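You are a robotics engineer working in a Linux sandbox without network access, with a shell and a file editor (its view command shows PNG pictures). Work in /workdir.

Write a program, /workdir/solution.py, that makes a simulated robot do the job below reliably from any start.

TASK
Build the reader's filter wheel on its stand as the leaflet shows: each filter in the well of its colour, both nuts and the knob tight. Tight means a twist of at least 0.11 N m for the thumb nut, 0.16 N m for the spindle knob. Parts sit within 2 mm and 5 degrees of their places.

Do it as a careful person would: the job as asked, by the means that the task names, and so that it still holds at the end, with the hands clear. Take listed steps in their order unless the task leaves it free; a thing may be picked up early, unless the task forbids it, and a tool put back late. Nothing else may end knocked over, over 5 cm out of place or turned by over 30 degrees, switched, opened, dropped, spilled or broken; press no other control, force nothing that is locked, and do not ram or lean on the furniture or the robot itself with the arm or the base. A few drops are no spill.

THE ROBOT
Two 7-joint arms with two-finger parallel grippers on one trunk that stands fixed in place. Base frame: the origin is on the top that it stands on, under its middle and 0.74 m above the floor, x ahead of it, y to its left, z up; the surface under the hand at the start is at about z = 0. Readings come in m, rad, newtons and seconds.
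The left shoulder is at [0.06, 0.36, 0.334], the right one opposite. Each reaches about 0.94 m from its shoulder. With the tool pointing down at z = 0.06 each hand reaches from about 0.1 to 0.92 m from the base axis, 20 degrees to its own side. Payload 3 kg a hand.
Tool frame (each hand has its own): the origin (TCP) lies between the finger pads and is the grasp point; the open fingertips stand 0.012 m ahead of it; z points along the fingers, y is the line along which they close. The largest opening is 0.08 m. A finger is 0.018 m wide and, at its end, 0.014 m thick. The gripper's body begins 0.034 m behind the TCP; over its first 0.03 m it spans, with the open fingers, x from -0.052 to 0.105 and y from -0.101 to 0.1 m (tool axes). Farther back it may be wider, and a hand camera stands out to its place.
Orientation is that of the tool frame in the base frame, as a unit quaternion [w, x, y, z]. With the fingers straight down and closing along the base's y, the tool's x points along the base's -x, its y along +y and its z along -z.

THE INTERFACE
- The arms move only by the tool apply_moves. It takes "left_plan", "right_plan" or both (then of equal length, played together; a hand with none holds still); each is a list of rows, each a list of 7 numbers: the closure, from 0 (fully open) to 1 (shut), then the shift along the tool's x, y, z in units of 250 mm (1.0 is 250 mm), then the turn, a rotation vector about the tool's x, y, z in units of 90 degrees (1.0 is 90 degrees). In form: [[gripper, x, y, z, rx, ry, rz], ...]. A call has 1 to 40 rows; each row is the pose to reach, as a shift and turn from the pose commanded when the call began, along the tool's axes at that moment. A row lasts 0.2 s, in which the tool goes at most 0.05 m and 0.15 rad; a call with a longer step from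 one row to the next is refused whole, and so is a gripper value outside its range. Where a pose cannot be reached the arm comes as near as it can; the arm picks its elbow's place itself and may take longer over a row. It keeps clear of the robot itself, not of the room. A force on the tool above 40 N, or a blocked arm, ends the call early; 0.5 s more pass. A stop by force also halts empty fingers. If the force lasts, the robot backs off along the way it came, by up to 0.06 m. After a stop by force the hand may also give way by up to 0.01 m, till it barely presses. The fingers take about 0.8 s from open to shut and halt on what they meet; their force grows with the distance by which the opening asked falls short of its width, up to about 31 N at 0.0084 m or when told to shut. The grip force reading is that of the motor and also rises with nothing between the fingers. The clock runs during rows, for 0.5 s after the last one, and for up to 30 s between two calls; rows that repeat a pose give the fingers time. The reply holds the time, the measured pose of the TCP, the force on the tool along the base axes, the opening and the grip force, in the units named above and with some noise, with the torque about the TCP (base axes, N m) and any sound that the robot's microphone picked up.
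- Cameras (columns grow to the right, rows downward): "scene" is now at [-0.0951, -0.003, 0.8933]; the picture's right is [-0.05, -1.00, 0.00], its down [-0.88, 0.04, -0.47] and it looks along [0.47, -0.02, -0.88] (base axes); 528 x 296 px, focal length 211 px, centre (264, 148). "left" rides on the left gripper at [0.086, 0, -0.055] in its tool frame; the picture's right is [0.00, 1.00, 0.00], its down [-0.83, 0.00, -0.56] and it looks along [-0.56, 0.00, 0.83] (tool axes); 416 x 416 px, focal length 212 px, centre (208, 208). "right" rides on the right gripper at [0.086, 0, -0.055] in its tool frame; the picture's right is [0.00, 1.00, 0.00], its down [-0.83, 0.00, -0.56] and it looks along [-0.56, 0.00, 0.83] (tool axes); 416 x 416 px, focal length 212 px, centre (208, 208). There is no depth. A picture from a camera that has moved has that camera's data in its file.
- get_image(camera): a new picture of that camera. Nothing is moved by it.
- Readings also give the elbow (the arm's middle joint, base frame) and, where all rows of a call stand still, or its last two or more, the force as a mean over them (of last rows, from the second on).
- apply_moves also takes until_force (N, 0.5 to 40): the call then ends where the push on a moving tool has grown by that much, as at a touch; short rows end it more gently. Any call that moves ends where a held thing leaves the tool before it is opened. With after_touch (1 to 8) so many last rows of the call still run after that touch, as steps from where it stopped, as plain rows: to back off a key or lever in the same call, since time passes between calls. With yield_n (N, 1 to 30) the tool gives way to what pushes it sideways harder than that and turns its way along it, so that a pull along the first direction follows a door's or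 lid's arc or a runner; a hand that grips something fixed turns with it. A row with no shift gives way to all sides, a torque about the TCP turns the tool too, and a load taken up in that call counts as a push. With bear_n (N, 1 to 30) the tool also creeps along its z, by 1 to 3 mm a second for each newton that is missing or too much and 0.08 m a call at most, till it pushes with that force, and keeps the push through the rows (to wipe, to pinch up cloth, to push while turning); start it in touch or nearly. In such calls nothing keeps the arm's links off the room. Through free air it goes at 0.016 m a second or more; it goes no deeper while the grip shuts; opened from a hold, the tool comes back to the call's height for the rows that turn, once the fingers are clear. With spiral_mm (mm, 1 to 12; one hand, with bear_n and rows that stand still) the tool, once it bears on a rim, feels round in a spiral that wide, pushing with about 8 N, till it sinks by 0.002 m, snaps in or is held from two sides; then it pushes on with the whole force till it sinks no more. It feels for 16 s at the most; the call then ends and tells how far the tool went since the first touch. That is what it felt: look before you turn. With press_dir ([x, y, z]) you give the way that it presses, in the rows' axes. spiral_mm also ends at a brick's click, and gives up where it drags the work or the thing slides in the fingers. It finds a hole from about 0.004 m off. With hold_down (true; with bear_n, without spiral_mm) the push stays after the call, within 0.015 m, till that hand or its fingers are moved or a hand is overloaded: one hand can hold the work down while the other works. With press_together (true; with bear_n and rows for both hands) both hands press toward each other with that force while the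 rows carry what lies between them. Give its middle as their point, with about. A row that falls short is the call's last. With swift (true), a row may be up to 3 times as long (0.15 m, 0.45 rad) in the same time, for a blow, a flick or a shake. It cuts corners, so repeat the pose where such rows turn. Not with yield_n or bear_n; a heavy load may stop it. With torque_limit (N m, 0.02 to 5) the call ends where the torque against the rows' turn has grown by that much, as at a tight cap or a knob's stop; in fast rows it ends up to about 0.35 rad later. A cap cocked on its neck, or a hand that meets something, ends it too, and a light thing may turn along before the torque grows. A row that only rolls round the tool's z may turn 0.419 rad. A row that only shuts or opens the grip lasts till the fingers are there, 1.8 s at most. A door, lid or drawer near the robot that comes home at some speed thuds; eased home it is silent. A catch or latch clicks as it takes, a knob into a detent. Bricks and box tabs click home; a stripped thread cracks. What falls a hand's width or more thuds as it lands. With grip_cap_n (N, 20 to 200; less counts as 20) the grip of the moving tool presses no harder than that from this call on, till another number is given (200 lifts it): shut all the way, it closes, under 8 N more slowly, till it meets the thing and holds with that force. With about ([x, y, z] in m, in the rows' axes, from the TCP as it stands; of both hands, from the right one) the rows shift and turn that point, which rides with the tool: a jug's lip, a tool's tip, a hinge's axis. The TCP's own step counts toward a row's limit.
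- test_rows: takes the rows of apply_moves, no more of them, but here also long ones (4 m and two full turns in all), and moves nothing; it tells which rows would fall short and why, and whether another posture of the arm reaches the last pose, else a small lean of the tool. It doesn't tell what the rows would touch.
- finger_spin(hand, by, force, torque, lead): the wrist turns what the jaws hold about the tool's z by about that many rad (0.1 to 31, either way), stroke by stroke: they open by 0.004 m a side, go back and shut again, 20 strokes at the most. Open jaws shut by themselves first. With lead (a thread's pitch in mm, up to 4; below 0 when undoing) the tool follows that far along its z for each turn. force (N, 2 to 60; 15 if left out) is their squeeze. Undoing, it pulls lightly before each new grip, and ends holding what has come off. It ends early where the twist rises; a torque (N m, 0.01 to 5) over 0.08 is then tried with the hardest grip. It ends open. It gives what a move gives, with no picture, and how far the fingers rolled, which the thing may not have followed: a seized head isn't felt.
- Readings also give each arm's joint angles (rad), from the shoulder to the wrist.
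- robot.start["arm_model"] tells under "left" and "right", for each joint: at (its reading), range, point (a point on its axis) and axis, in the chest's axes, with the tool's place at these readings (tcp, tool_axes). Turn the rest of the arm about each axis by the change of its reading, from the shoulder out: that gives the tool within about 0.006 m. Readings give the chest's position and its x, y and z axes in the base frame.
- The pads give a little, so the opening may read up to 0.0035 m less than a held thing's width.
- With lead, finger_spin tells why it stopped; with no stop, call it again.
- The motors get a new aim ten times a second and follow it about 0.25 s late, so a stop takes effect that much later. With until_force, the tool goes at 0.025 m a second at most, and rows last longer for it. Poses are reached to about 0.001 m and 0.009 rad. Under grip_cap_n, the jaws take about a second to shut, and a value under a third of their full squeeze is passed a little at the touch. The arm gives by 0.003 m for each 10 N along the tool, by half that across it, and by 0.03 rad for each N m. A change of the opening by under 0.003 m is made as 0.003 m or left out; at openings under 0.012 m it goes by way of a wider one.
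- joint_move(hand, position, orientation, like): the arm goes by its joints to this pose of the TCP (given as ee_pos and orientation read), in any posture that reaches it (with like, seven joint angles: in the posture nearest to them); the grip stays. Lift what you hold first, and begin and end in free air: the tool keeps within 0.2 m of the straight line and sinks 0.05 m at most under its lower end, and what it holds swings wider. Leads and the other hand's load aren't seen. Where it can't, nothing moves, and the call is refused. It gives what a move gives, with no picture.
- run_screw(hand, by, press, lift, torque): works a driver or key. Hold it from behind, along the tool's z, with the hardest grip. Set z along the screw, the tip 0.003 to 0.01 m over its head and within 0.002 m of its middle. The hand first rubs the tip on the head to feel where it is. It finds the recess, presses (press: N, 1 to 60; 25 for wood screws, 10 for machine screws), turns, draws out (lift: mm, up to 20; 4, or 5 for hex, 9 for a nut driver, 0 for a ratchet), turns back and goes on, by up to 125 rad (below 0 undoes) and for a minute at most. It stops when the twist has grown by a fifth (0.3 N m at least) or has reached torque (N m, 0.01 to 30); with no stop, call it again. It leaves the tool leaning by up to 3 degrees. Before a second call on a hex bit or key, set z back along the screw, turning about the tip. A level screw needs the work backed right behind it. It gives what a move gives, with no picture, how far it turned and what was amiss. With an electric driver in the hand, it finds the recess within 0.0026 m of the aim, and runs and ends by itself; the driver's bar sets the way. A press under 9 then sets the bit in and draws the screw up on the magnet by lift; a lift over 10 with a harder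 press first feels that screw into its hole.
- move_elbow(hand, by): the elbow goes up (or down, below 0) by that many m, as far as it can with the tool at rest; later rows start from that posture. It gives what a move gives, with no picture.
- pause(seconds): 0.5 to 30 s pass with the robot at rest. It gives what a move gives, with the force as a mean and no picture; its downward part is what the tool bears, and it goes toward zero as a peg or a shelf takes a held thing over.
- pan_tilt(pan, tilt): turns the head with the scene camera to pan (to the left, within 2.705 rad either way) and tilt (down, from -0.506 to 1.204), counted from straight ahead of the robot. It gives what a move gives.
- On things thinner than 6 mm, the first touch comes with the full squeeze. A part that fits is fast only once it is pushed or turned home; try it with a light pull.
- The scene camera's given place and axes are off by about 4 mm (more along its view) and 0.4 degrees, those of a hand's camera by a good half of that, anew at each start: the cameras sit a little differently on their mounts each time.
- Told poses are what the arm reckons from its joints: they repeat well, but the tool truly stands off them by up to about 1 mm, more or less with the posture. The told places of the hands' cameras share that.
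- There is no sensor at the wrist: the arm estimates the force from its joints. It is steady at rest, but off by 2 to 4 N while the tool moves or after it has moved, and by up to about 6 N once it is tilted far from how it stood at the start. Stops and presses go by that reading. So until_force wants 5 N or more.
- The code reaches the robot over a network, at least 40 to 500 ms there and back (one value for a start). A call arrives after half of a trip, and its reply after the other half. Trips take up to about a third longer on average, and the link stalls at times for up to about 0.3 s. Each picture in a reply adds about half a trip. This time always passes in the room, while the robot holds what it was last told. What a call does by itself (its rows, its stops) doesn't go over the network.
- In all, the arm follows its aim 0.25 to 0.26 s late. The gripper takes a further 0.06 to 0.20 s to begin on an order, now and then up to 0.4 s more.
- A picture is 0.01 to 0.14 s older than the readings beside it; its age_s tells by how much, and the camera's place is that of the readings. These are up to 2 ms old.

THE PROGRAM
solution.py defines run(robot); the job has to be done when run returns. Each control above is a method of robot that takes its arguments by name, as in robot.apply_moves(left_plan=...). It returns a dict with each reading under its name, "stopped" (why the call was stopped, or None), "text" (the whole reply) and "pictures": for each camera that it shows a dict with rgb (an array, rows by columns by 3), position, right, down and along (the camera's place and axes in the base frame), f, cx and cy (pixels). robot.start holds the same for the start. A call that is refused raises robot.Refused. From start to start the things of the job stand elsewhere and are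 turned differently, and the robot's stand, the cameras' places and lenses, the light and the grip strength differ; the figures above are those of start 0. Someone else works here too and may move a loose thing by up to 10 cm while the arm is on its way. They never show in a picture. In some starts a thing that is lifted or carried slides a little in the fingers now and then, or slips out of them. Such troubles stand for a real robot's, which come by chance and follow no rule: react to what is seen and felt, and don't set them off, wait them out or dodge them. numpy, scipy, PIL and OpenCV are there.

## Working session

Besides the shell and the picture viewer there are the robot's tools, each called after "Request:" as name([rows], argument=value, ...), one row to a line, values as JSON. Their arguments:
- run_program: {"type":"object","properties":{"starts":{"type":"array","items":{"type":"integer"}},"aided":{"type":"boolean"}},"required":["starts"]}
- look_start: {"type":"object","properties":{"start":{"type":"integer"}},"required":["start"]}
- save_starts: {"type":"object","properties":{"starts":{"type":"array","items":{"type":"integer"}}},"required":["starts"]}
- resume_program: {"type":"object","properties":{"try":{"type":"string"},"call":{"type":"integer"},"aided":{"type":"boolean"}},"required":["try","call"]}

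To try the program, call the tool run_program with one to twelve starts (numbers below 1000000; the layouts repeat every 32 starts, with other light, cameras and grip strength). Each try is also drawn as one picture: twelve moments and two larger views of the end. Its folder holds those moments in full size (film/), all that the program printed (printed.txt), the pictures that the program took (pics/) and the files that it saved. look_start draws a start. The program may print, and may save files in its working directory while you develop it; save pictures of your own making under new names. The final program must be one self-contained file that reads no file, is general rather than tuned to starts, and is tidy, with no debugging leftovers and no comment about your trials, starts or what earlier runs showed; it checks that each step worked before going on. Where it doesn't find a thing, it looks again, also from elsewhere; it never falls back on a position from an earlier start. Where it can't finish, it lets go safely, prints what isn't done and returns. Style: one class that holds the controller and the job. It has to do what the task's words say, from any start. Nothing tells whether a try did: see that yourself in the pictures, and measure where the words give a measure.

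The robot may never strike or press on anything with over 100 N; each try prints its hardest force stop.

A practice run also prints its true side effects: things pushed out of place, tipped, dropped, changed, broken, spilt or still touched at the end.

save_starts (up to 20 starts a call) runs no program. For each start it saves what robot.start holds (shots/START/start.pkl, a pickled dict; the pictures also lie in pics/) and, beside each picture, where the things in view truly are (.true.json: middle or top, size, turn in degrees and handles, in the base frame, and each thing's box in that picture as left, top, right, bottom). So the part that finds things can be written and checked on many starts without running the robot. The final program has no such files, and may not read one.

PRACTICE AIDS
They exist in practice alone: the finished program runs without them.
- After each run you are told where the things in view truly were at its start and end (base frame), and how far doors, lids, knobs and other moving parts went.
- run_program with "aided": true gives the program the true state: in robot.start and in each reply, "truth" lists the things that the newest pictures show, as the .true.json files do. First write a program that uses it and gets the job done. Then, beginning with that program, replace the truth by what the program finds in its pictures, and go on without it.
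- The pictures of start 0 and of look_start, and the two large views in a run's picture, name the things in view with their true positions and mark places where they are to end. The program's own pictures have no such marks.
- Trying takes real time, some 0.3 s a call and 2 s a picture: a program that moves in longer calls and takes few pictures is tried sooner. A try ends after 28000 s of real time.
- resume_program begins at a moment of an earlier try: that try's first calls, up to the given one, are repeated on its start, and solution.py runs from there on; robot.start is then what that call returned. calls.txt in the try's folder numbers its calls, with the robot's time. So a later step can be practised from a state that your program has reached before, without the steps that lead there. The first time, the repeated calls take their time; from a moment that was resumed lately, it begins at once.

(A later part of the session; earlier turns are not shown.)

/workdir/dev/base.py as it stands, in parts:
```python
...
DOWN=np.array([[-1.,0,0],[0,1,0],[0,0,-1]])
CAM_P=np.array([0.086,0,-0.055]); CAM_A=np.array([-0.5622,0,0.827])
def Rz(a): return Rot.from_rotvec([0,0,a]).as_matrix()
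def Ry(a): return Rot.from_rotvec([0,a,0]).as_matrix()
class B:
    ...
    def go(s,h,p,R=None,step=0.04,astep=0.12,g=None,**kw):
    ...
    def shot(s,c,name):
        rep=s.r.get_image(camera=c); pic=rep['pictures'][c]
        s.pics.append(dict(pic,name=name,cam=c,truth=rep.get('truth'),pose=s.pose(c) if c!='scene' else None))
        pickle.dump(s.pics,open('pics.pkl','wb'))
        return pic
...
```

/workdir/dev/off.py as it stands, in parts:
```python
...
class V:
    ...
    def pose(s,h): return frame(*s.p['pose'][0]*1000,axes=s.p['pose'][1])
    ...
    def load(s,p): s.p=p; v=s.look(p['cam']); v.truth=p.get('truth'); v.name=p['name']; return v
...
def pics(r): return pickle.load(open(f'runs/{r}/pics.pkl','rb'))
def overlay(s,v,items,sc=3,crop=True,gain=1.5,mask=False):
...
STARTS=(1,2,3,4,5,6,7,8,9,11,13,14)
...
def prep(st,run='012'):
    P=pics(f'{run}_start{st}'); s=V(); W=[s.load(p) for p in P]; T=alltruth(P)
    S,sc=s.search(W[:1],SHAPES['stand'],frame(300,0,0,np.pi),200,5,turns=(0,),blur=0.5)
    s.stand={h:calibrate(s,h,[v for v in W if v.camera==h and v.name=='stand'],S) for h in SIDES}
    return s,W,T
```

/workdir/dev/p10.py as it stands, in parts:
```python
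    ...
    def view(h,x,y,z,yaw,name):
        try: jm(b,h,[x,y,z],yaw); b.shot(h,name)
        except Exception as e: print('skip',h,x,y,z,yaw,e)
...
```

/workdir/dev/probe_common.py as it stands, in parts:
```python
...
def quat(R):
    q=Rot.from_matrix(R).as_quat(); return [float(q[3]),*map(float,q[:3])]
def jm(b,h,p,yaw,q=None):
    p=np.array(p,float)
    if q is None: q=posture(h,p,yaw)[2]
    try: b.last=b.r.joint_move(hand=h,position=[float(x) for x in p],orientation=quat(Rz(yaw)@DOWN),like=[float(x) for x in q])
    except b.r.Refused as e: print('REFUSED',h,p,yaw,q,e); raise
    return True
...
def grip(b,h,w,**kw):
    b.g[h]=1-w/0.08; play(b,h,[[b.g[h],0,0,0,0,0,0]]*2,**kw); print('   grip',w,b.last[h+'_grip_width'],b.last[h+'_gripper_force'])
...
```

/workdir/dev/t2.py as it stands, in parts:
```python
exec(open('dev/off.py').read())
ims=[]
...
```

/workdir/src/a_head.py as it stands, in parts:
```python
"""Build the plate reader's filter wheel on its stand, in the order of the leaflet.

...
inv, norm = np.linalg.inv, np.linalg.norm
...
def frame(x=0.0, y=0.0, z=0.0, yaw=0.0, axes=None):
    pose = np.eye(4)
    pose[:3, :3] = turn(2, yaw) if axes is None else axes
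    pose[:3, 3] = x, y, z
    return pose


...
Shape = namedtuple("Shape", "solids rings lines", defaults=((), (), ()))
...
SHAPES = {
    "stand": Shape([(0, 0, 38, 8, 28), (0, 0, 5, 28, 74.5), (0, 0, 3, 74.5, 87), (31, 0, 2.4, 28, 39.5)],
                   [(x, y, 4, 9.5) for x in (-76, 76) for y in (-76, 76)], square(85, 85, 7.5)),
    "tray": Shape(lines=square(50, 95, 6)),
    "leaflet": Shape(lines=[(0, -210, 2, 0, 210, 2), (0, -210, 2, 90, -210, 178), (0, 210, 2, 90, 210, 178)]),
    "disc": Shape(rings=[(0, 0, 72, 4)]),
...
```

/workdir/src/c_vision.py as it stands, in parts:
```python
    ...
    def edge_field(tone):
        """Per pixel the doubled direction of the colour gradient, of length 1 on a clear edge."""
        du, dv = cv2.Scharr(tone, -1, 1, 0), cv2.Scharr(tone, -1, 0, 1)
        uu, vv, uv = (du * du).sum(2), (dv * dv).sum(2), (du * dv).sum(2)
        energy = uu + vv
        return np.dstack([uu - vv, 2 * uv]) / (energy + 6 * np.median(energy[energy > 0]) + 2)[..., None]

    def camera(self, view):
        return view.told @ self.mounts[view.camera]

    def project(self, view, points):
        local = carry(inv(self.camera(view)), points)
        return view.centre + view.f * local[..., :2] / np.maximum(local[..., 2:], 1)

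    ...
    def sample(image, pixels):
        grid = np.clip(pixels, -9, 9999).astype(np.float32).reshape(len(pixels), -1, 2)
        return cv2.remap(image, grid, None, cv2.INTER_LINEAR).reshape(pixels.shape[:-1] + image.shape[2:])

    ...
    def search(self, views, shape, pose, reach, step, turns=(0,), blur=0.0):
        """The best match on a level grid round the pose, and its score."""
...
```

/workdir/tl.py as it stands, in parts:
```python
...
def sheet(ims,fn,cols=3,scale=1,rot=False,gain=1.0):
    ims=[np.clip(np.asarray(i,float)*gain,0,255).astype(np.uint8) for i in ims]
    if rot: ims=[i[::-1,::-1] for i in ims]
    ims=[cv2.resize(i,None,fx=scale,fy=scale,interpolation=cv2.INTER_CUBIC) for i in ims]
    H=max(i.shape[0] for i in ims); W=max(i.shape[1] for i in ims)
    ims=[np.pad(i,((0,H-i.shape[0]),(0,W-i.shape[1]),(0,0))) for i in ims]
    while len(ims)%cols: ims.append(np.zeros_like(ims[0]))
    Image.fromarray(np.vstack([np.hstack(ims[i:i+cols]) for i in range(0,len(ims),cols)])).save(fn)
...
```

View /workdir/v/a.png

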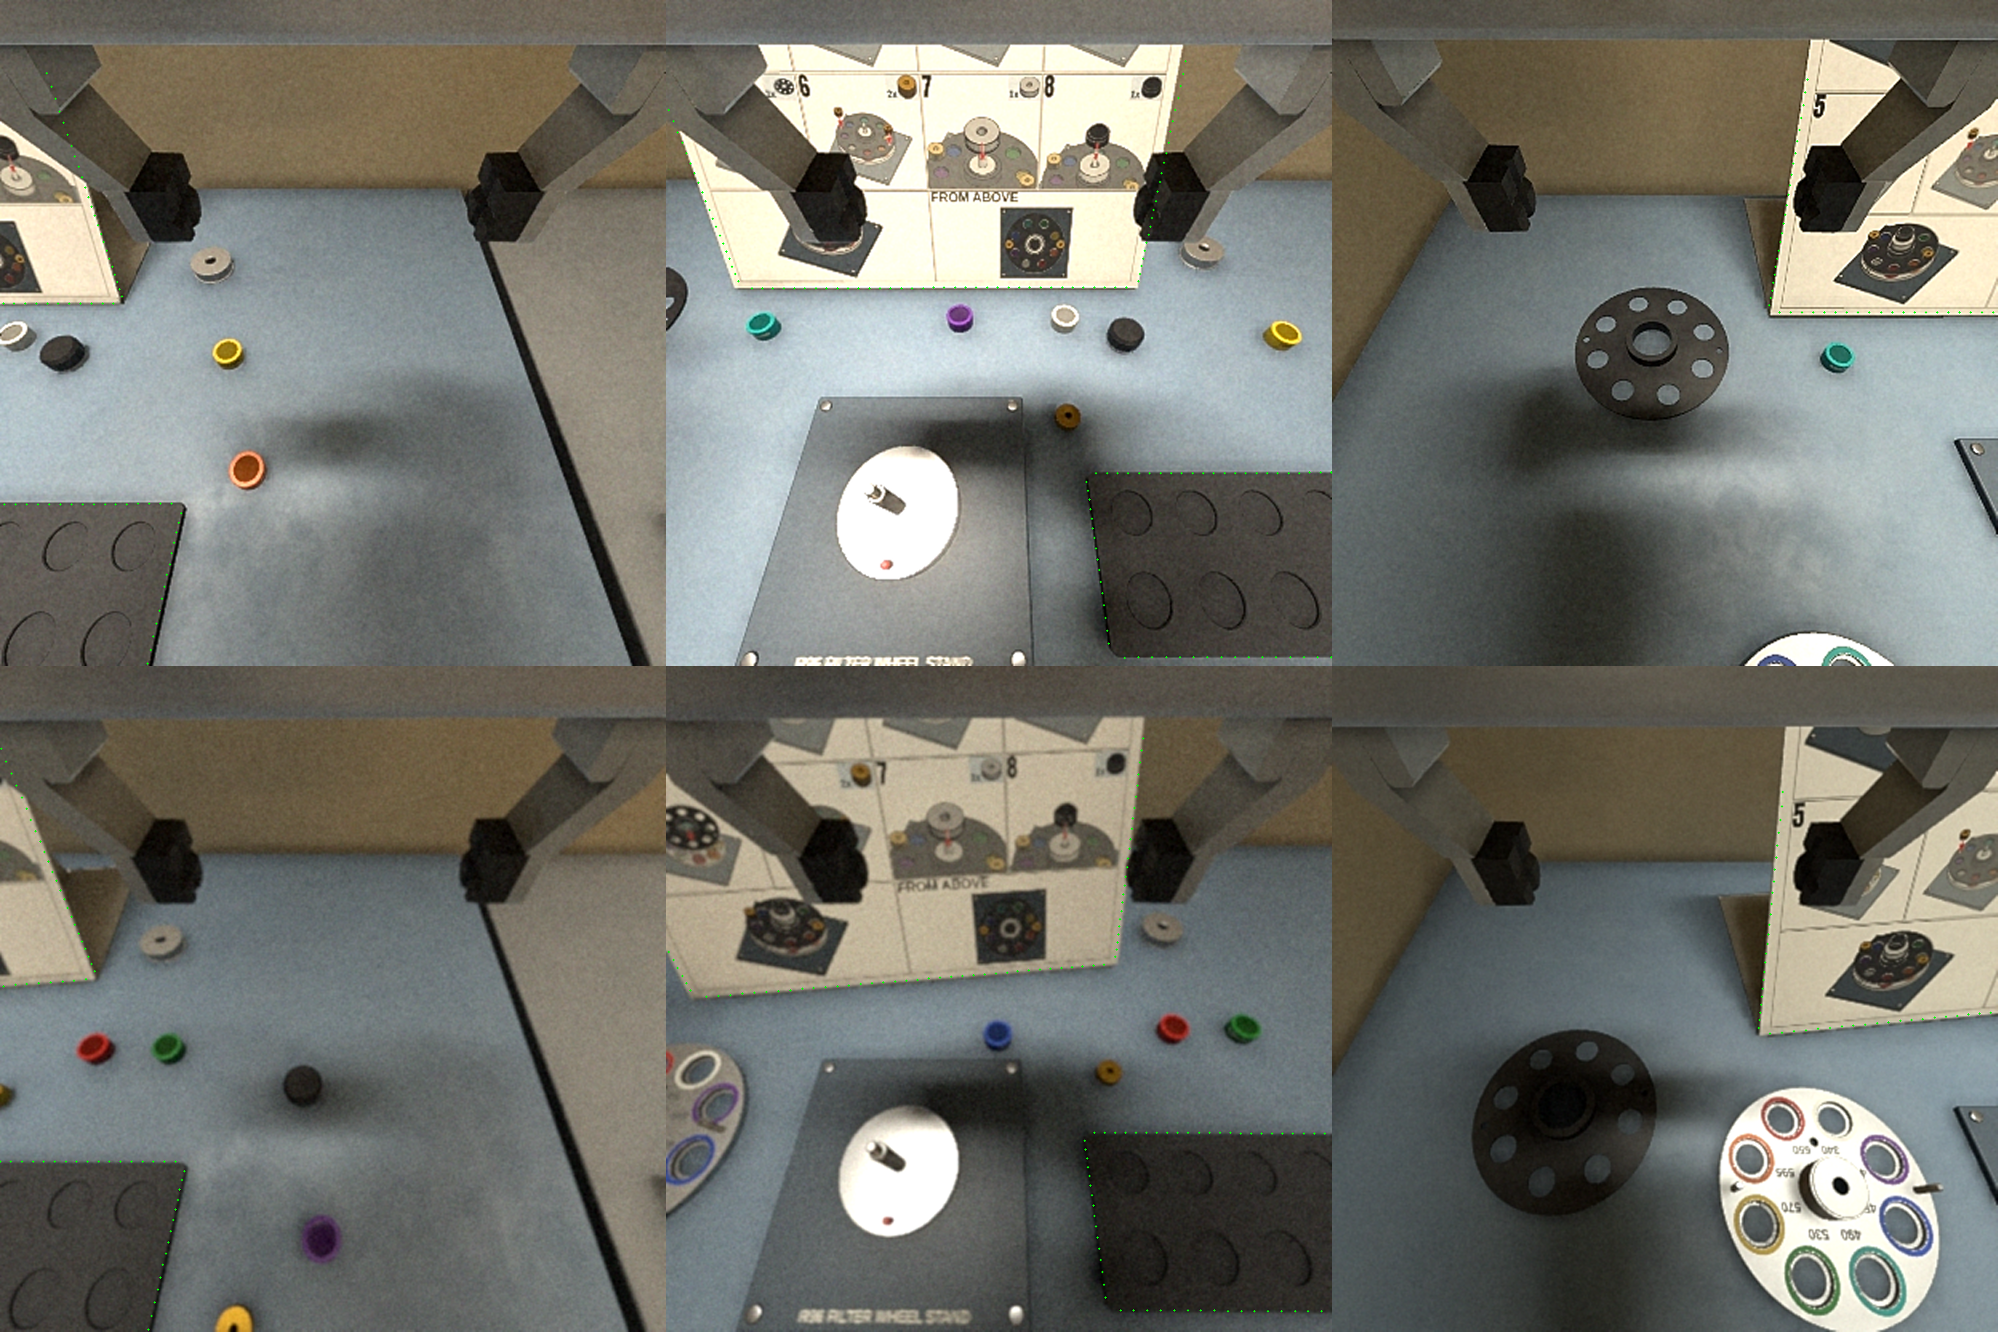

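```bash
cd /workdir; cat > dev/t3.py <<'E'
exec(open('dev/off.py').read())
SM={'nut':10,'filter':12.5,'knob':16,'pulley':21.3}
def circles(s,view,radii,z,step,least):
    eye=s.camera(view)[:3,3]; span=2.2*eye[2]
    xs=np.arange(max(-80,eye[0]-span),min(780,eye[0]+span),step); ys=np.arange(max(-720,eye[1]-span),min(720,eye[1]+span),step)
    ground=np.stack([*np.meshgrid(xs,ys,indexing='ij'),np.full((len(xs),len(ys)),z)],-1)
    px=s.project(view,ground); free=s.sample(view.free,px)>0.99
    field=s.edge_field(s.sample(view.tone,px)*free[...,None])*cv2.erode(free.astype(np.float32),None)[...,None]
    best=0
    for r in radii:
        n=int(r/step)+3; v,u=np.mgrid[-n:n+1,-n:n+1]; d=np.hypot(u,v)+1e-9; ring=np.exp(-(d-r/step)**2); ring/=ring.sum()
        best=np.maximum(best,cv2.filter2D(field[...,0],-1,ring*(u*u-v*v)/d**2)+cv2.filter2D(field[...,1],-1,ring*2*u*v/d**2))
    pk=(best>least)&(best==cv2.dilate(best,np.ones((int(20/step)|1,)*2)))
    return ground[pk][:,:2],best[pk]
rec=[]
for st in STARTS:
    s,W,T=prep(st); t0=time.time(); nc=0
    big=[t for t in T if t['name'] in('filter wheel','retaining plate')]
    small=[t for t in T if t['name'] in('optical filter','thumb nut','drive pulley','spindle knob')]
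    for vi,v in enumerate(W[1:],1):
        C,sc=circles(s,v,SM.values(),14,1.25,0.3); nc+=len(C)
        for c,q in zip(C,sc):
            r={k:s.search([v],SHAPES[k],frame(*c),4,1) for k in SM}
            k=max(r,key=lambda k:r[k][1]); pose=r[k][0]
            d=[np.hypot(*(np.array(t['centre'][:2])*1000-pose[:2,3])) for t in small]; j=int(np.argmin(d))
            eye=s.camera(v)[:3,3]
            a=np.linspace(0,6.28,32,endpoint=False)
            def col(rad,z): 
                px=s.project(v,np.c_[pose[0,3]+rad*np.cos(a),pose[1,3]+rad*np.sin(a),0*a+z])[None]; f=s.sample(v.free,px)[0]>0.99
                return np.median(s.sample(v.rgb,px)[0][f],0) if f.any() else np.zeros(3)
            rec.append(dict(st=st,vi=vi,name=v.name,q=q,k=k,sc={k:r[k][1] for k in r},xy=pose[:2,3],true=small[j]['name'].split()[1] if d[j]<8 else None,txy=np.array(small[j]['centre'][:2])*1000,err=d[j],dist=np.linalg.norm(eye-pose[:3,3]),ang=np.degrees(np.arctan2(np.hypot(*(eye-pose[:3,3])[:2]),eye[2])),
              rim=col(SM[k]-(1.5 if k=='filter' else 4),14 if k!='knob' else 19),mid=col(6,14),hole=col(1,14),bg=col(SM[k]+16,7),
              nearbig=min(np.hypot(*(np.array(t['centre'][:2])*1000-pose[:2,3])) for t in big)))
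    print(st,len(small),nc,time.time()-t0)
pickle.dump(rec,open('dev/rec.pkl','wb'))
E
python3 dev/t3.py; python3 - <<'E'
import pickle,numpy as np,collections
rec=pickle.load(open('/workdir/dev/rec.pkl','rb'))
np.set_printoptions(precision=2,suppress=True,linewidth=170)
print(collections.Counter((r['true'],r['k']) for r in rec))
for k in ('filter','nut','pulley','knob'):
    R=[r for r in rec if r['true']==k]
    print(k,'score',np.percentile([r['sc'][k] for r in R],[1,5,25,50,90]),'q',np.percentile([r['q'] for r in R],[1,5,50]),'margin',np.percentile([r['sc'][k]-max(v for j,v in r['sc'].items() if j!=k) for r in R],[1,5,25,50]),'err',np.percentile([r['err'] for r in R],[50,90,99]))
for r in rec:
    if r['true'] and r['true']!=r['k']: print(r['st'],r['vi'],r['true'],{k:round(float(v),2) for k,v in r['sc'].items()},int(r['dist']),int(r['ang']))
F=[r for r in rec if not r['true'] and r['nearbig']>85]
print(len(F),np.percentile([r['sc'][r['k']] for r in F],[50,90,99,100]))
E
```

```text
1 12 562 5.041055679321289
2 12 650 5.410323143005371
3 12 621 5.487968921661377
4 12 510 5.152110815048218
5 12 561 5.353209972381592
6 12 577 5.890814304351807
7 12 530 5.255774259567261
8 12 546 5.2455713748931885
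9 12 506 5.318804740905762
11 12 567 5.884042501449585
13 12 526 5.055499076843262
14 12 711 5.565301179885864
Counter({(None, 'filter'): 2319, (None, 'knob'): 1622, (None, 'nut'): 1406, ('filter', 'filter'): 649, (None, 'pulley'): 569, ('nut', 'nut'): 161, ('knob', 'knob'): 67, ('pulley', 'pulley'): 62, ('filter', 'nut'): 6, ('nut', 'filter'): 2, ('knob', 'filter'): 2, ('filter', 'knob'): 1, ('pulley', 'knob'): 1})
filter score [0.55 0.68 0.81 0.86 0.92] q [0.35 0.51 0.91] margin [-0.    0.09  0.2   0.25] err [1.25 2.45 4.35]
nut score [0.4  0.58 0.73 0.81 0.89] q [0.35 0.52 0.79] margin [0.01 0.06 0.15 0.23] err [1.25 2.46 7.3 ]
pulley score [0.36 0.47 0.62 0.74 0.88] q [0.32 0.36 0.7 ] margin [-0.05  0.1   0.25  0.33] err [1.37 2.59 5.46]
knob score [0.51 0.58 0.69 0.74 0.85] q [0.36 0.51 0.8 ] margin [-0.    0.06  0.15  0.27] err [1.35 3.11 6.66]
3 5 nut {'nut': 0.7, 'filter': 0.71, 'knob': 0.34, 'pulley': 0.23} 408 58
3 9 filter {'nut': 0.55, 'filter': 0.37, 'knob': 0.33, 'pulley': 0.18} 260 35
3 9 filter {'nut': 0.62, 'filter': 0.6, 'knob': 0.46, 'pulley': 0.21} 272 38
3 9 knob {'nut': 0.43, 'filter': 0.56, 'knob': 0.56, 'pulley': 0.43} 502 64
3 16 filter {'nut': 0.66, 'filter': 0.52, 'knob': 0.4, 'pulley': 0.19} 268 37
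6 9 knob {'nut': 0.49, 'filter': 0.6, 'knob': 0.6, 'pulley': 0.36} 457 61
6 16 filter {'nut': 0.51, 'filter': 0.43, 'knob': 0.39, 'pulley': 0.17} 272 38
7 13 filter {'nut': 0.32, 'filter': 0.28, 'knob': 0.24, 'pulley': 0.12} 245 37
7 14 filter {'nut': 0.38, 'filter': 0.43, 'knob': 0.47, 'pulley': 0.16} 323 38
13 16 filter {'nut': 0.61, 'filter': 0.41, 'knob': 0.29, 'pulley': 0.13} 255 33
14 4 nut {'nut': 0.6, 'filter': 0.67, 'knob': 0.61, 'pulley': 0.39} 399 46
14 12 pulley {'nut': 0.3, 'filter': 0.48, 'knob': 0.55, 'pulley': 0.4} 389 57
4755 [0.3  0.42 0.56 0.74]
```

```bash
cd /workdir; cat > dev/t4.py <<'E'
import pickle,numpy as np,cv2
from PIL import Image
rec=pickle.load(open('/workdir/dev/rec.pkl','rb'))
np.set_printoptions(precision=2,suppress=True,linewidth=170)
def chroma(c):
    c=np.asarray(c,float)+6; c=c/c.sum(); return np.array([c[0]-(c[1]+c[2])/2,(c[1]-c[2])*0.866])
im=np.full((700,2100,3),255,np.uint8)
for r in rec:
    if r['true'] and r['sc'][r['true']]>0.55:
        for j,c in enumerate((chroma(r['rim']),chroma(r['rim']/(r['bg']+6)*np.mean(r['bg'])*[0.85,1,1.12]),chroma(r['mid']))):
            p=(int(j*700+280+c[0]*520),int(380-c[1]*520)); col=tuple(int(x) for x in np.clip(r['rim']*1.0/max(r['rim'])*200,0,255))
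            if r['true']=='filter': cv2.circle(im,p,3,col,-1)
            elif r['true']=='nut': cv2.circle(im,p,3,(0,0,0),1)
            elif r['true']=='knob': cv2.drawMarker(im,p,(0,0,0),0,5)
            else: cv2.drawMarker(im,p,(0,120,200),1,5)
Image.fromarray(im).save('v/a.png')
F=sorted([r for r in rec if not r['true'] and r['nearbig']>85 and r['sc'][r['k']]>0.55],key=lambda r:-r['sc'][r['k']])
for r in F[:40]: print(r['st'],r['vi'],r['k'],round(r['sc'][r['k']],2),r['xy'].round(),int(r['dist']),int(r['ang']),r['rim'].round(),r['bg'].round())
E
python3 dev/t4.py
```

```text
14 2 pulley 0.74 [691. -79.] 485 55 [153. 138. 115.] [85. 78. 64.]
5 2 filter 0.71 [486.  -2.] 338 34 [41. 40. 35.] [20. 21. 18.]
14 2 nut 0.69 [548.  -5.] 373 42 [70. 62. 52.] [42. 33. 28.]
5 2 pulley 0.67 [608. -74.] 423 48 [94. 92. 81.] [53. 53. 46.]
14 15 filter 0.66 [ 453. -291.] 394 61 [37. 31. 42.] [91. 92. 97.]
9 2 nut 0.66 [300. -57.] 277 7 [38. 30. 23.] [65. 59. 54.]
6 2 nut 0.65 [ 539. -117.] 378 43 [70. 65. 56.] [46. 40. 37.]
3 2 nut 0.65 [576. -67.] 393 46 [52. 47. 38.] [38. 30. 25.]
14 2 knob 0.64 [768. -87.] 550 60 [41. 34. 27.] [141. 127. 108.]
14 7 nut 0.64 [552.   2.] 370 46 [57. 50. 41.] [44. 35. 28.]
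8 2 nut 0.64 [596. -60.] 409 47 [45. 40. 34.] [39. 34. 29.]
2 2 nut 0.64 [590. -64.] 406 47 [35. 32. 27.] [28. 24. 22.]
8 14 filter 0.63 [329.  68.] 269 20 [53. 48. 38.] [53. 53. 51.]
6 14 filter 0.63 [278.  19.] 271 20 [54. 49. 42.] [57. 58. 56.]
14 2 nut 0.63 [659.  12.] 456 53 [145. 118.  76.] [114.  98.  69.]
14 16 knob 0.63 [730.  16.] 506 65 [134. 113.  76.] [146. 119.  99.]
2 2 nut 0.62 [710. -63.] 501 56 [114.  97.  65.] [82. 76. 56.]
3 14 filter 0.62 [328.  67.] 269 20 [49. 44. 36.] [48. 48. 45.]
7 2 nut 0.62 [598. -60.] 406 47 [61. 54. 44.] [44. 38. 34.]
8 12 knob 0.62 [150.   8.] 333 50 [16. 15. 12.] [78. 83. 82.]
1 14 filter 0.61 [327. -31.] 266 19 [59. 50. 41.] [65. 63. 59.]
6 9 knob 0.6 [ 433. -280.] 449 61 [34. 32. 30.] [103. 112. 118.]
14 8 nut 0.6 [565.  -6.] 331 53 [42. 36. 29.] [41. 36. 29.]
11 2 filter 0.6 [569. -33.] 388 44 [52. 48. 42.] [29. 24. 21.]
14 7 filter 0.6 [324.  22.] 270 19 [49. 43. 36.] [59. 55. 50.]
6 2 filter 0.6 [763. -83.] 544 59 [130. 122. 106.] [110.  99.  85.]
5 2 nut 0.59 [618. -17.] 427 49 [91. 80. 55.] [55. 55. 51.]
14 2 nut 0.59 [705. -21.] 492 56 [144. 117.  77.] [90. 81. 73.]
11 14 filter 0.59 [329.  69.] 273 19 [47. 42. 34.] [50. 52. 50.]
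3 2 pulley 0.59 [ 735. -165.] 537 59 [122. 111.  93.] [70. 65. 55.]
5 14 filter 0.59 [226. 117.] 272 19 [53. 50. 42.] [47. 50. 49.]
14 9 nut 0.59 [563. -28.] 386 56 [41. 35. 27.] [46. 37. 28.]
8 7 filter 0.58 [324.  21.] 270 19 [60. 55. 46.] [72. 71. 69.]
9 14 filter 0.58 [328. -30.] 271 19 [51. 48. 42.] [56. 58. 58.]
4 7 filter 0.57 [324. -76.] 274 20 [56. 50. 43.] [53. 51. 55.]
1 14 filter 0.57 [ 347. -408.] 525 61 [19. 32. 29.] [64. 67. 65.]
5 14 knob 0.57 [ 343. -111.] 431 53 [26. 25. 24.] [83. 92. 99.]
3 14 knob 0.57 [ 461. -292.] 538 62 [23. 23. 20.] [86. 92. 93.]
8 9 filter 0.57 [ 569. -205.] 480 63 [31. 39. 56.] [ 97. 106. 109.]
5 2 nut 0.57 [578.  16.] 400 46 [92. 81. 55.] [64. 62. 52.]
```

View /workdir/v/a.png

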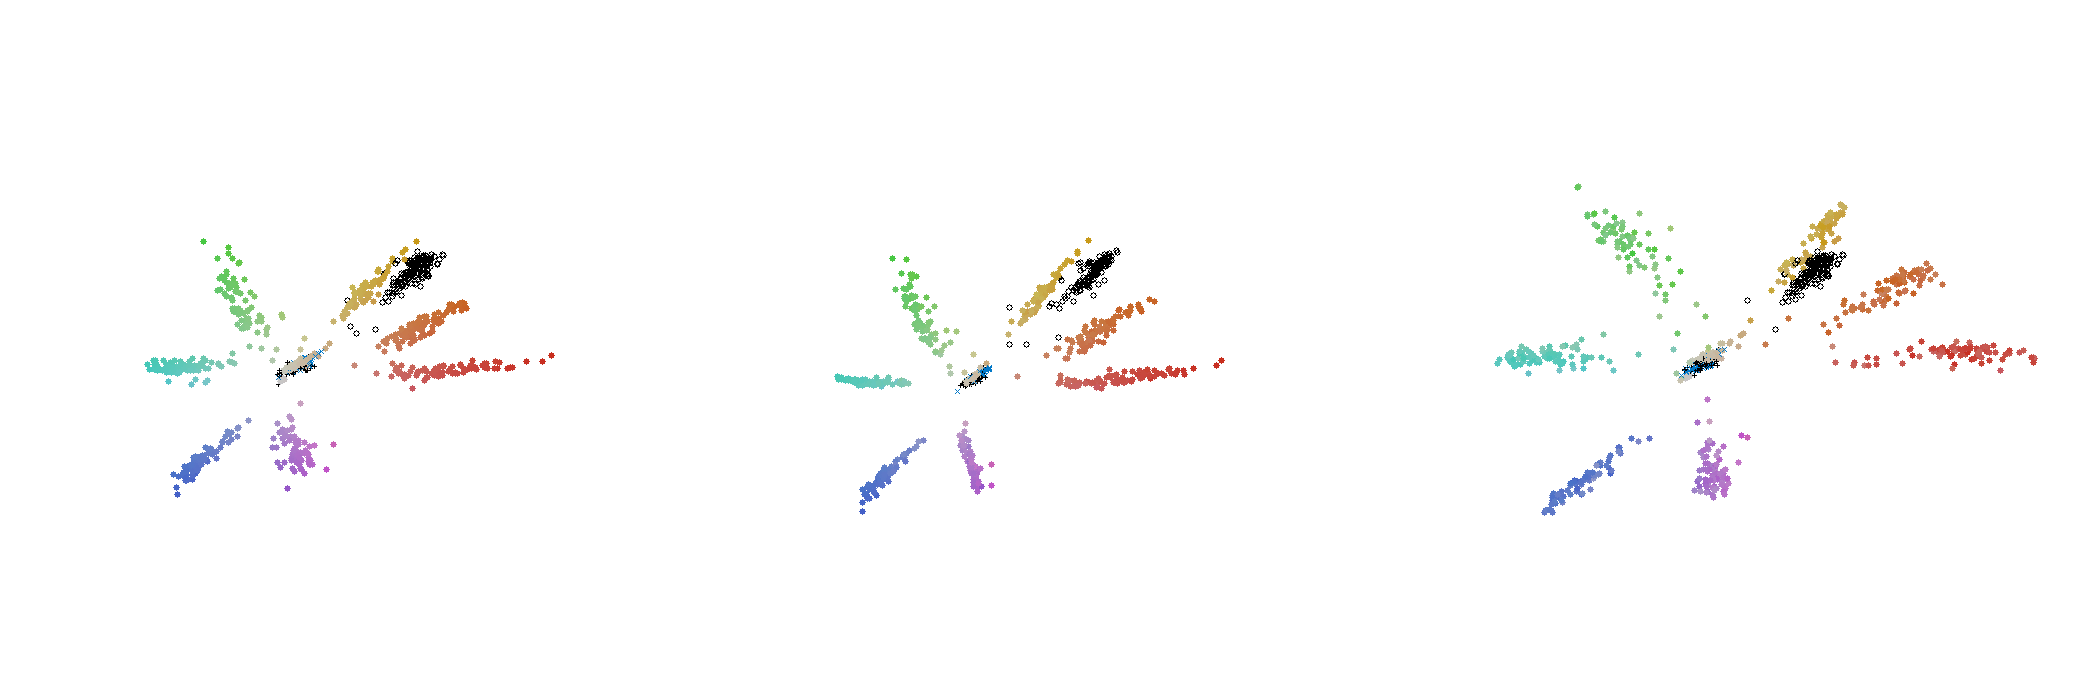

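```bash
cd /workdir; cat > dev/t5.py <<'E'
exec(open('dev/off.py').read())
s,W,T=prep(8)
def box(x0,x1,y0,y1,z0,z1):
    L=[]
    for z in (z0,z1): L+=[(x0,y0,z,x1,y0,z),(x1,y0,z,x1,y1,z),(x1,y1,z,x0,y1,z),(x0,y1,z,x0,y0,z)]
    return L+[(x,y,z0,x,y,z1) for x in (x0,x1) for y in (y0,y1)]
M=Shape([(0,0,42,0,45),(60,-360,72,0,140),(60,360,72,0,140)],[],box(-30,60,-22,22,70,110))
ims=[]
for i in (3,4,5,6,12,13):
    v=W[i]; im=overlay(s,v,[(M,frame())],sc=4,crop=False,gain=2.2); ims.append(im[100:900,330:1330])
sheet(ims,'v/a.png',cols=2)
E
python3 dev/t5.py
```

```text
(no output)
```

View /workdir/v/a.png

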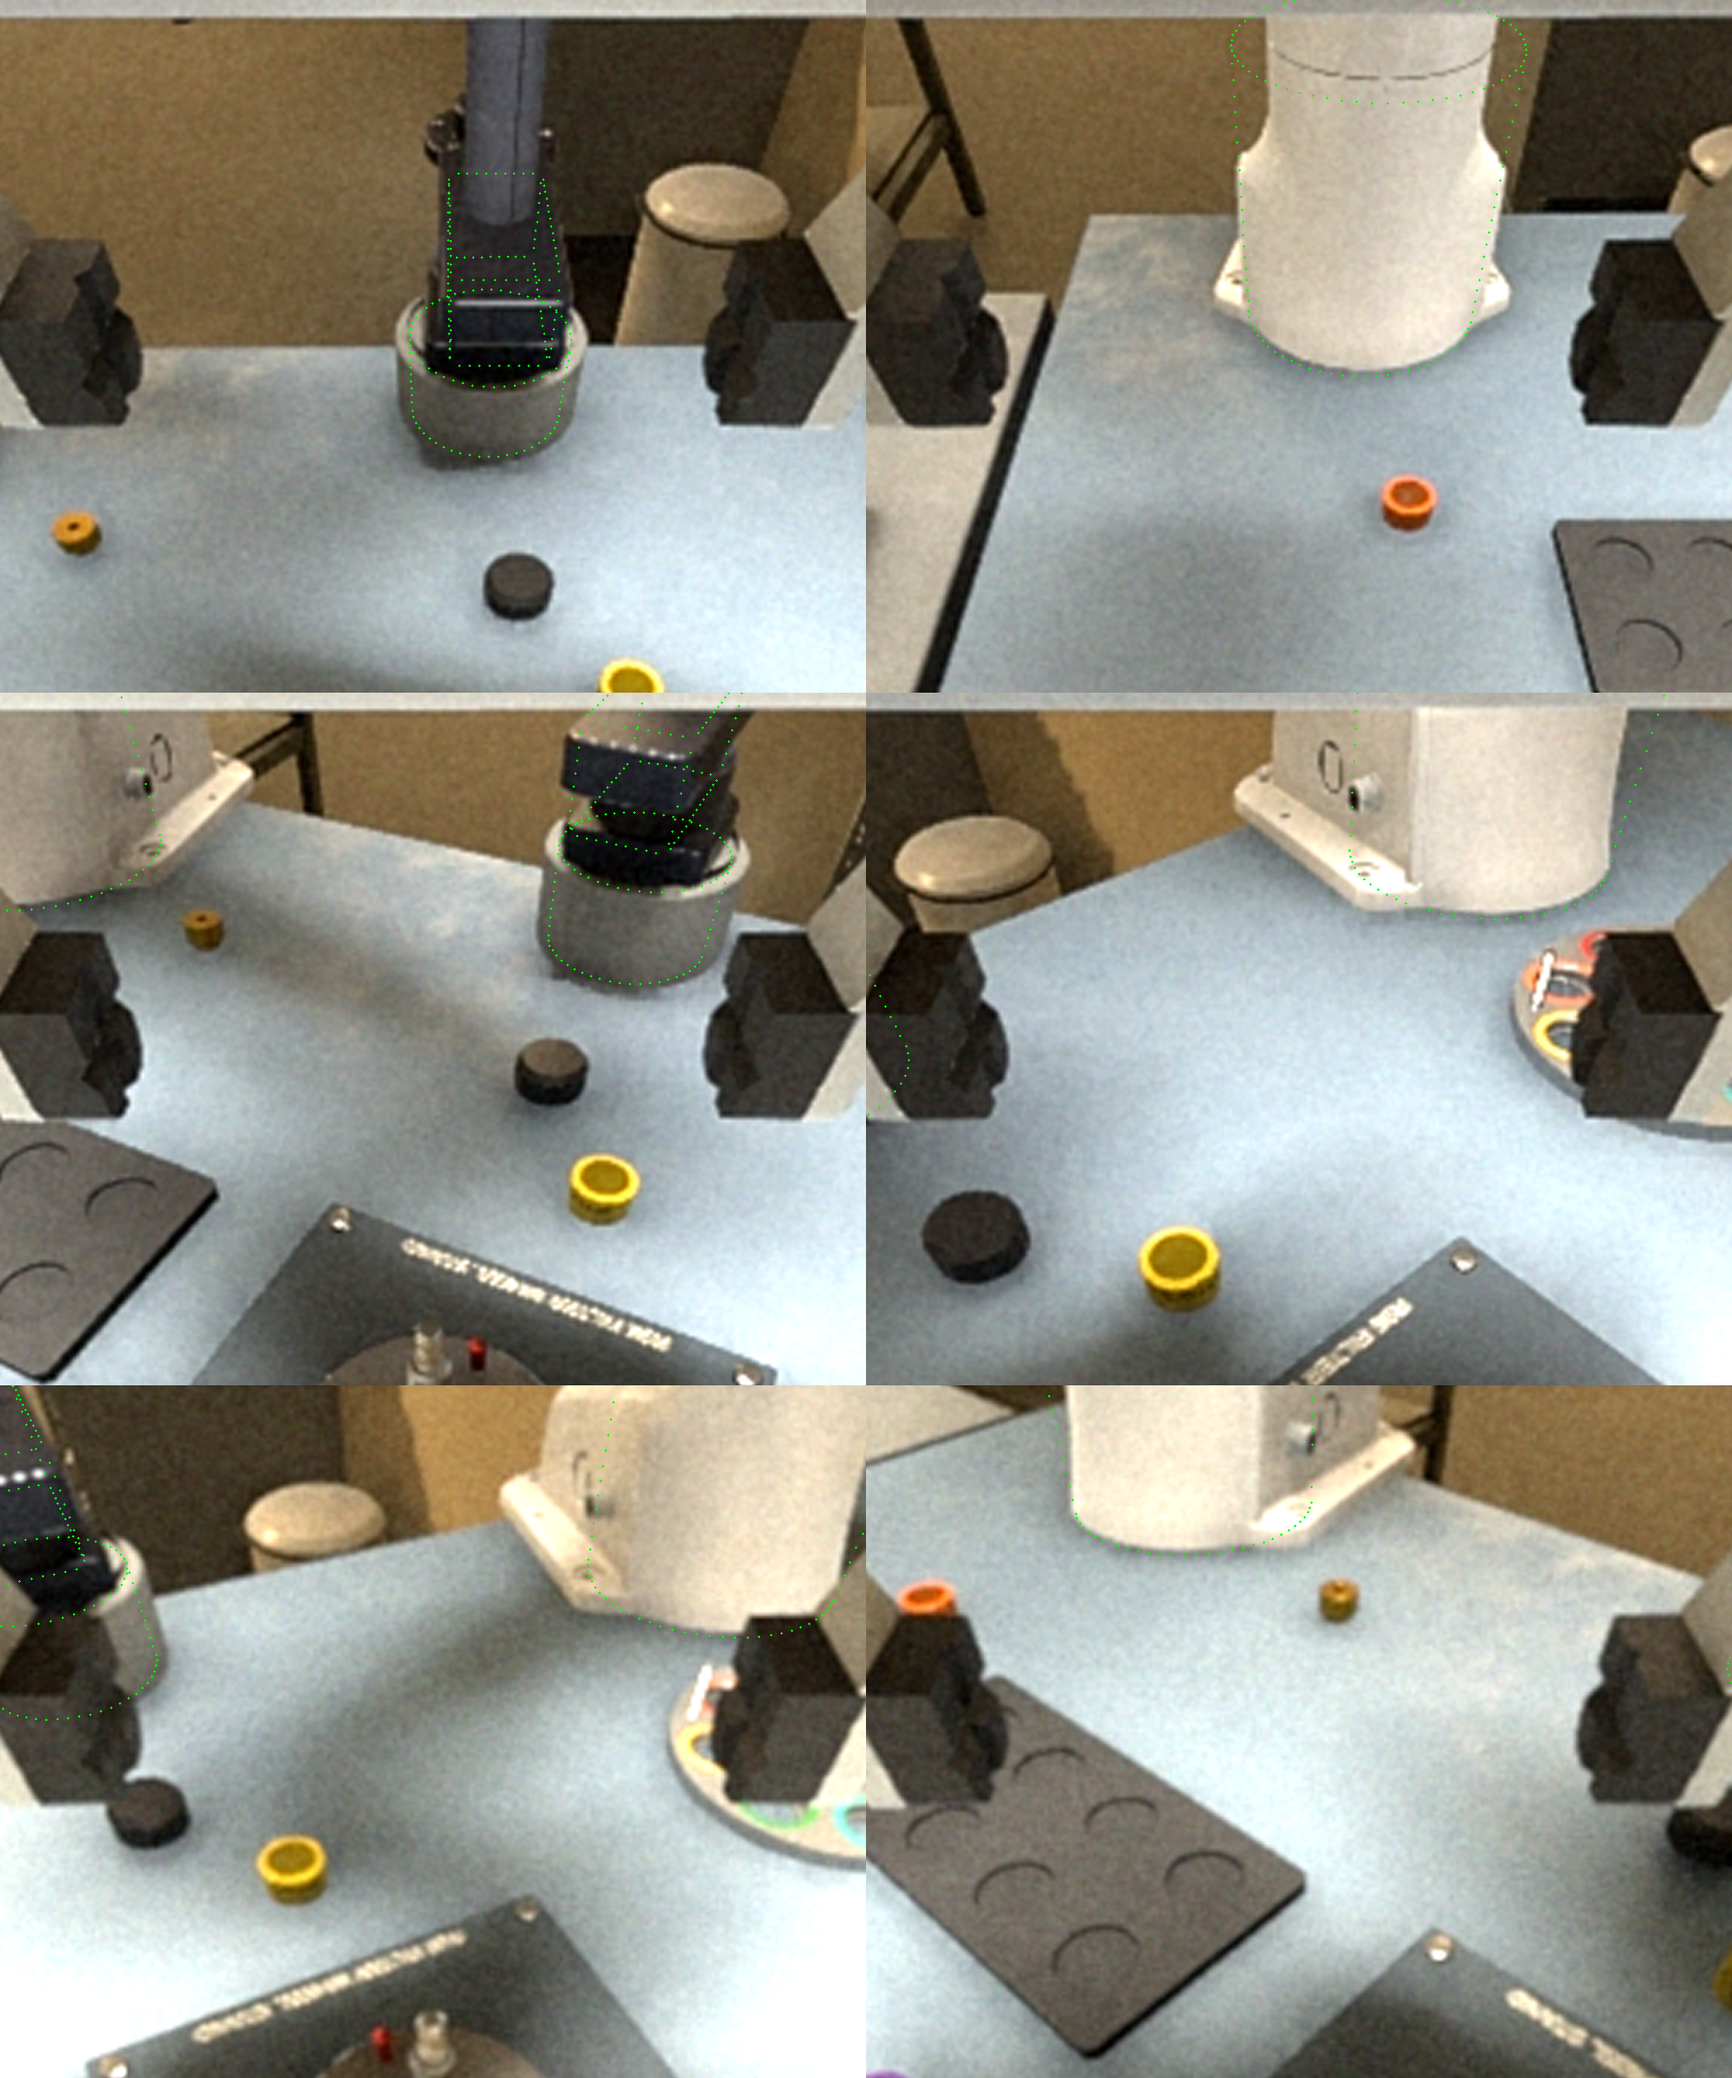

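```bash
cd /workdir; grep spindle runs/005_start0/printed.txt; cat > dev/p11.py <<'E'
def run(robot):
    b=B(robot)
    for h in ('left','right'):
        p,R=b.pose(h); b.go(h,[p[0],p[1],max(p[2],0.36)],R)
    jm(b,'right',[0.36,-0.2,0.2],0)
    # left camera looks level toward -y
    R=Rz(-1.57)@Ry(-0.97)@DOWN
    p=np.array([0.36,0.17,0.30])-R@CAM_P
    b.last=robot.joint_move(hand='left',position=[float(x) for x in p],orientation=quat(R))
    for w in (0.03,0.08):
      for yaw in (0,1.57,3.14) if w<0.05 else (1.57,):
        jm(b,'right',[0.36,-0.2,0.2],yaw); grip(b,'right',w); b.shot('left','hand'); b.pics[-1]['other']=b.pose('right'); b.pics[-1]['q']=b.last['right_joint angles']
    b.shot('left','hand')
E
cat dev/base.py dev/ik.py dev/probe_common.py dev/p11.py > solution.py
```

```text
spindle at tool x 0.026 0.045 [354.8 -99.9  42.7] [-0.3, -0.3, -0.6] False
spindle at tool x 0.022 0.045 [ 351.8 -100.4   41.7] [0.7, 0.4, 1.5] False
spindle at tool x 0.03 0.045 [359.6 -99.9  41.9] [-0.8, -1.2, 2.5] False
spindle at tool x 0.036 0.04 [365.5 -94.7  42.3] [0.0, -1.6, 0.6] False
spindle at tool x 0.045 0.03 [374.5 -85.5  42.3] [0.0, 0.6, 0.7] False
spindle at tool x -0.022 0.045 [307.8 -99.9  42.3] [-0.2, -0.4, 0.7] False
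spindle at tool x -0.026 0.045 [ 303.2 -100.1   42.3] [1.0, 0.3, 2.1] False
spindle at tool x -0.03 0.045 [299.5 -99.6  42.4] [1.7, 0.3, 0.8] False
spindle at tool x -0.036 0.04 [293.5 -94.8  42.6] [0.1, 0.6, 0.0] False
spindle at tool x -0.045 0.03 [284.6 -84.8  42.1] [1.0, 0.4, 0.4] False
spindle at tool x 0.0 0.052 [ 329.4 -106.6   54. ] [0.5, 0.0, -0.5] True
spindle at tool x 0.063 0 [392.2 -54.8  41.8] [1.7, -0.8, 0.8] False
spindle at tool x 0.086 0 [415.1 -55.   42.1] [1.2, -0.2, 1.2] False
```

Request:
run_program(starts=[0], aided=true)

```text
start 0: the program ran to its end; ended at 23 s after 17 calls; force stops 0; side effects: none; picture: runs/013_start0/film.png
truly, at the start (base frame, m): filter wheel middle [0.262, 0.15, 0.017], turned 157.0 degrees; optical filter middle [0.191, -0.1, 0.007], turned 121.0 degrees; optical filter middle [0.423, -0.268, 0.007], turned -132.0 degrees; optical filter middle [0.198, -0.247, 0.007], turned 71.0 degrees; optical filter middle [0.453, -0.189, 0.007], turned 47.0 degrees; optical filter middle [0.244, -0.454, 0.007], turned -144.0 degrees; optical filter middle [0.429, -0.36, 0.007], turned 171.0 degrees; optical filter middle [0.199, -0.339, 0.007], turned 50.0 degrees; optical filter middle [0.461, -0.093, 0.007], turned -24.0 degrees; retaining plate middle [0.535, 0.355, 0.008], turned 68.0 degrees; drive pulley middle [0.548, -0.372, 0.007], turned -92.0 degrees; thumb nut middle [0.424, 0.087, 0.007], turned -12.0 degrees; thumb nut middle [0.469, -0.003, 0.007], turned -77.0 degrees; spindle knob middle [0.414, -0.476, 0.01], turned -120.0 degrees; filter holder middle [0.305, -0.28, 0.004], turned -90.0 degrees; leaflet middle [0.617, -0.042, 0.133], turned -88.0 degrees
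truly, at the end (base frame, m): filter wheel middle [0.262, 0.15, 0.017], turned 157.0 degrees; optical filter middle [0.191, -0.1, 0.007], turned 121.0 degrees; optical filter middle [0.423, -0.268, 0.007], turned -132.0 degrees; optical filter middle [0.198, -0.247, 0.007], turned 71.0 degrees; optical filter middle [0.453, -0.189, 0.007], turned 47.0 degrees; optical filter middle [0.244, -0.454, 0.007], turned -144.0 degrees; optical filter middle [0.429, -0.36, 0.007], turned 171.0 degrees; optical filter middle [0.199, -0.339, 0.007], turned 50.0 degrees; optical filter middle [0.461, -0.093, 0.007], turned -24.0 degrees; retaining plate middle [0.535, 0.355, 0.008], turned 68.0 degrees; drive pulley middle [0.548, -0.372, 0.007], turned -92.0 degrees; thumb nut middle [0.424, 0.087, 0.007], turned -12.0 degrees; thumb nut middle [0.469, -0.003, 0.007], turned -77.0 degrees; spindle knob middle [0.414, -0.476, 0.01], turned -120.0 degrees; filter holder middle [0.305, -0.28, 0.004], turned -90.0 degrees; leaflet middle [0.617, -0.042, 0.133], turned -88.0 degrees
   grip 0.03 0.0295 0.1
   grip 0.03 0.0295 0.2
   grip 0.03 0.0295 0.1
   grip 0.08 0.0799 0.1
```

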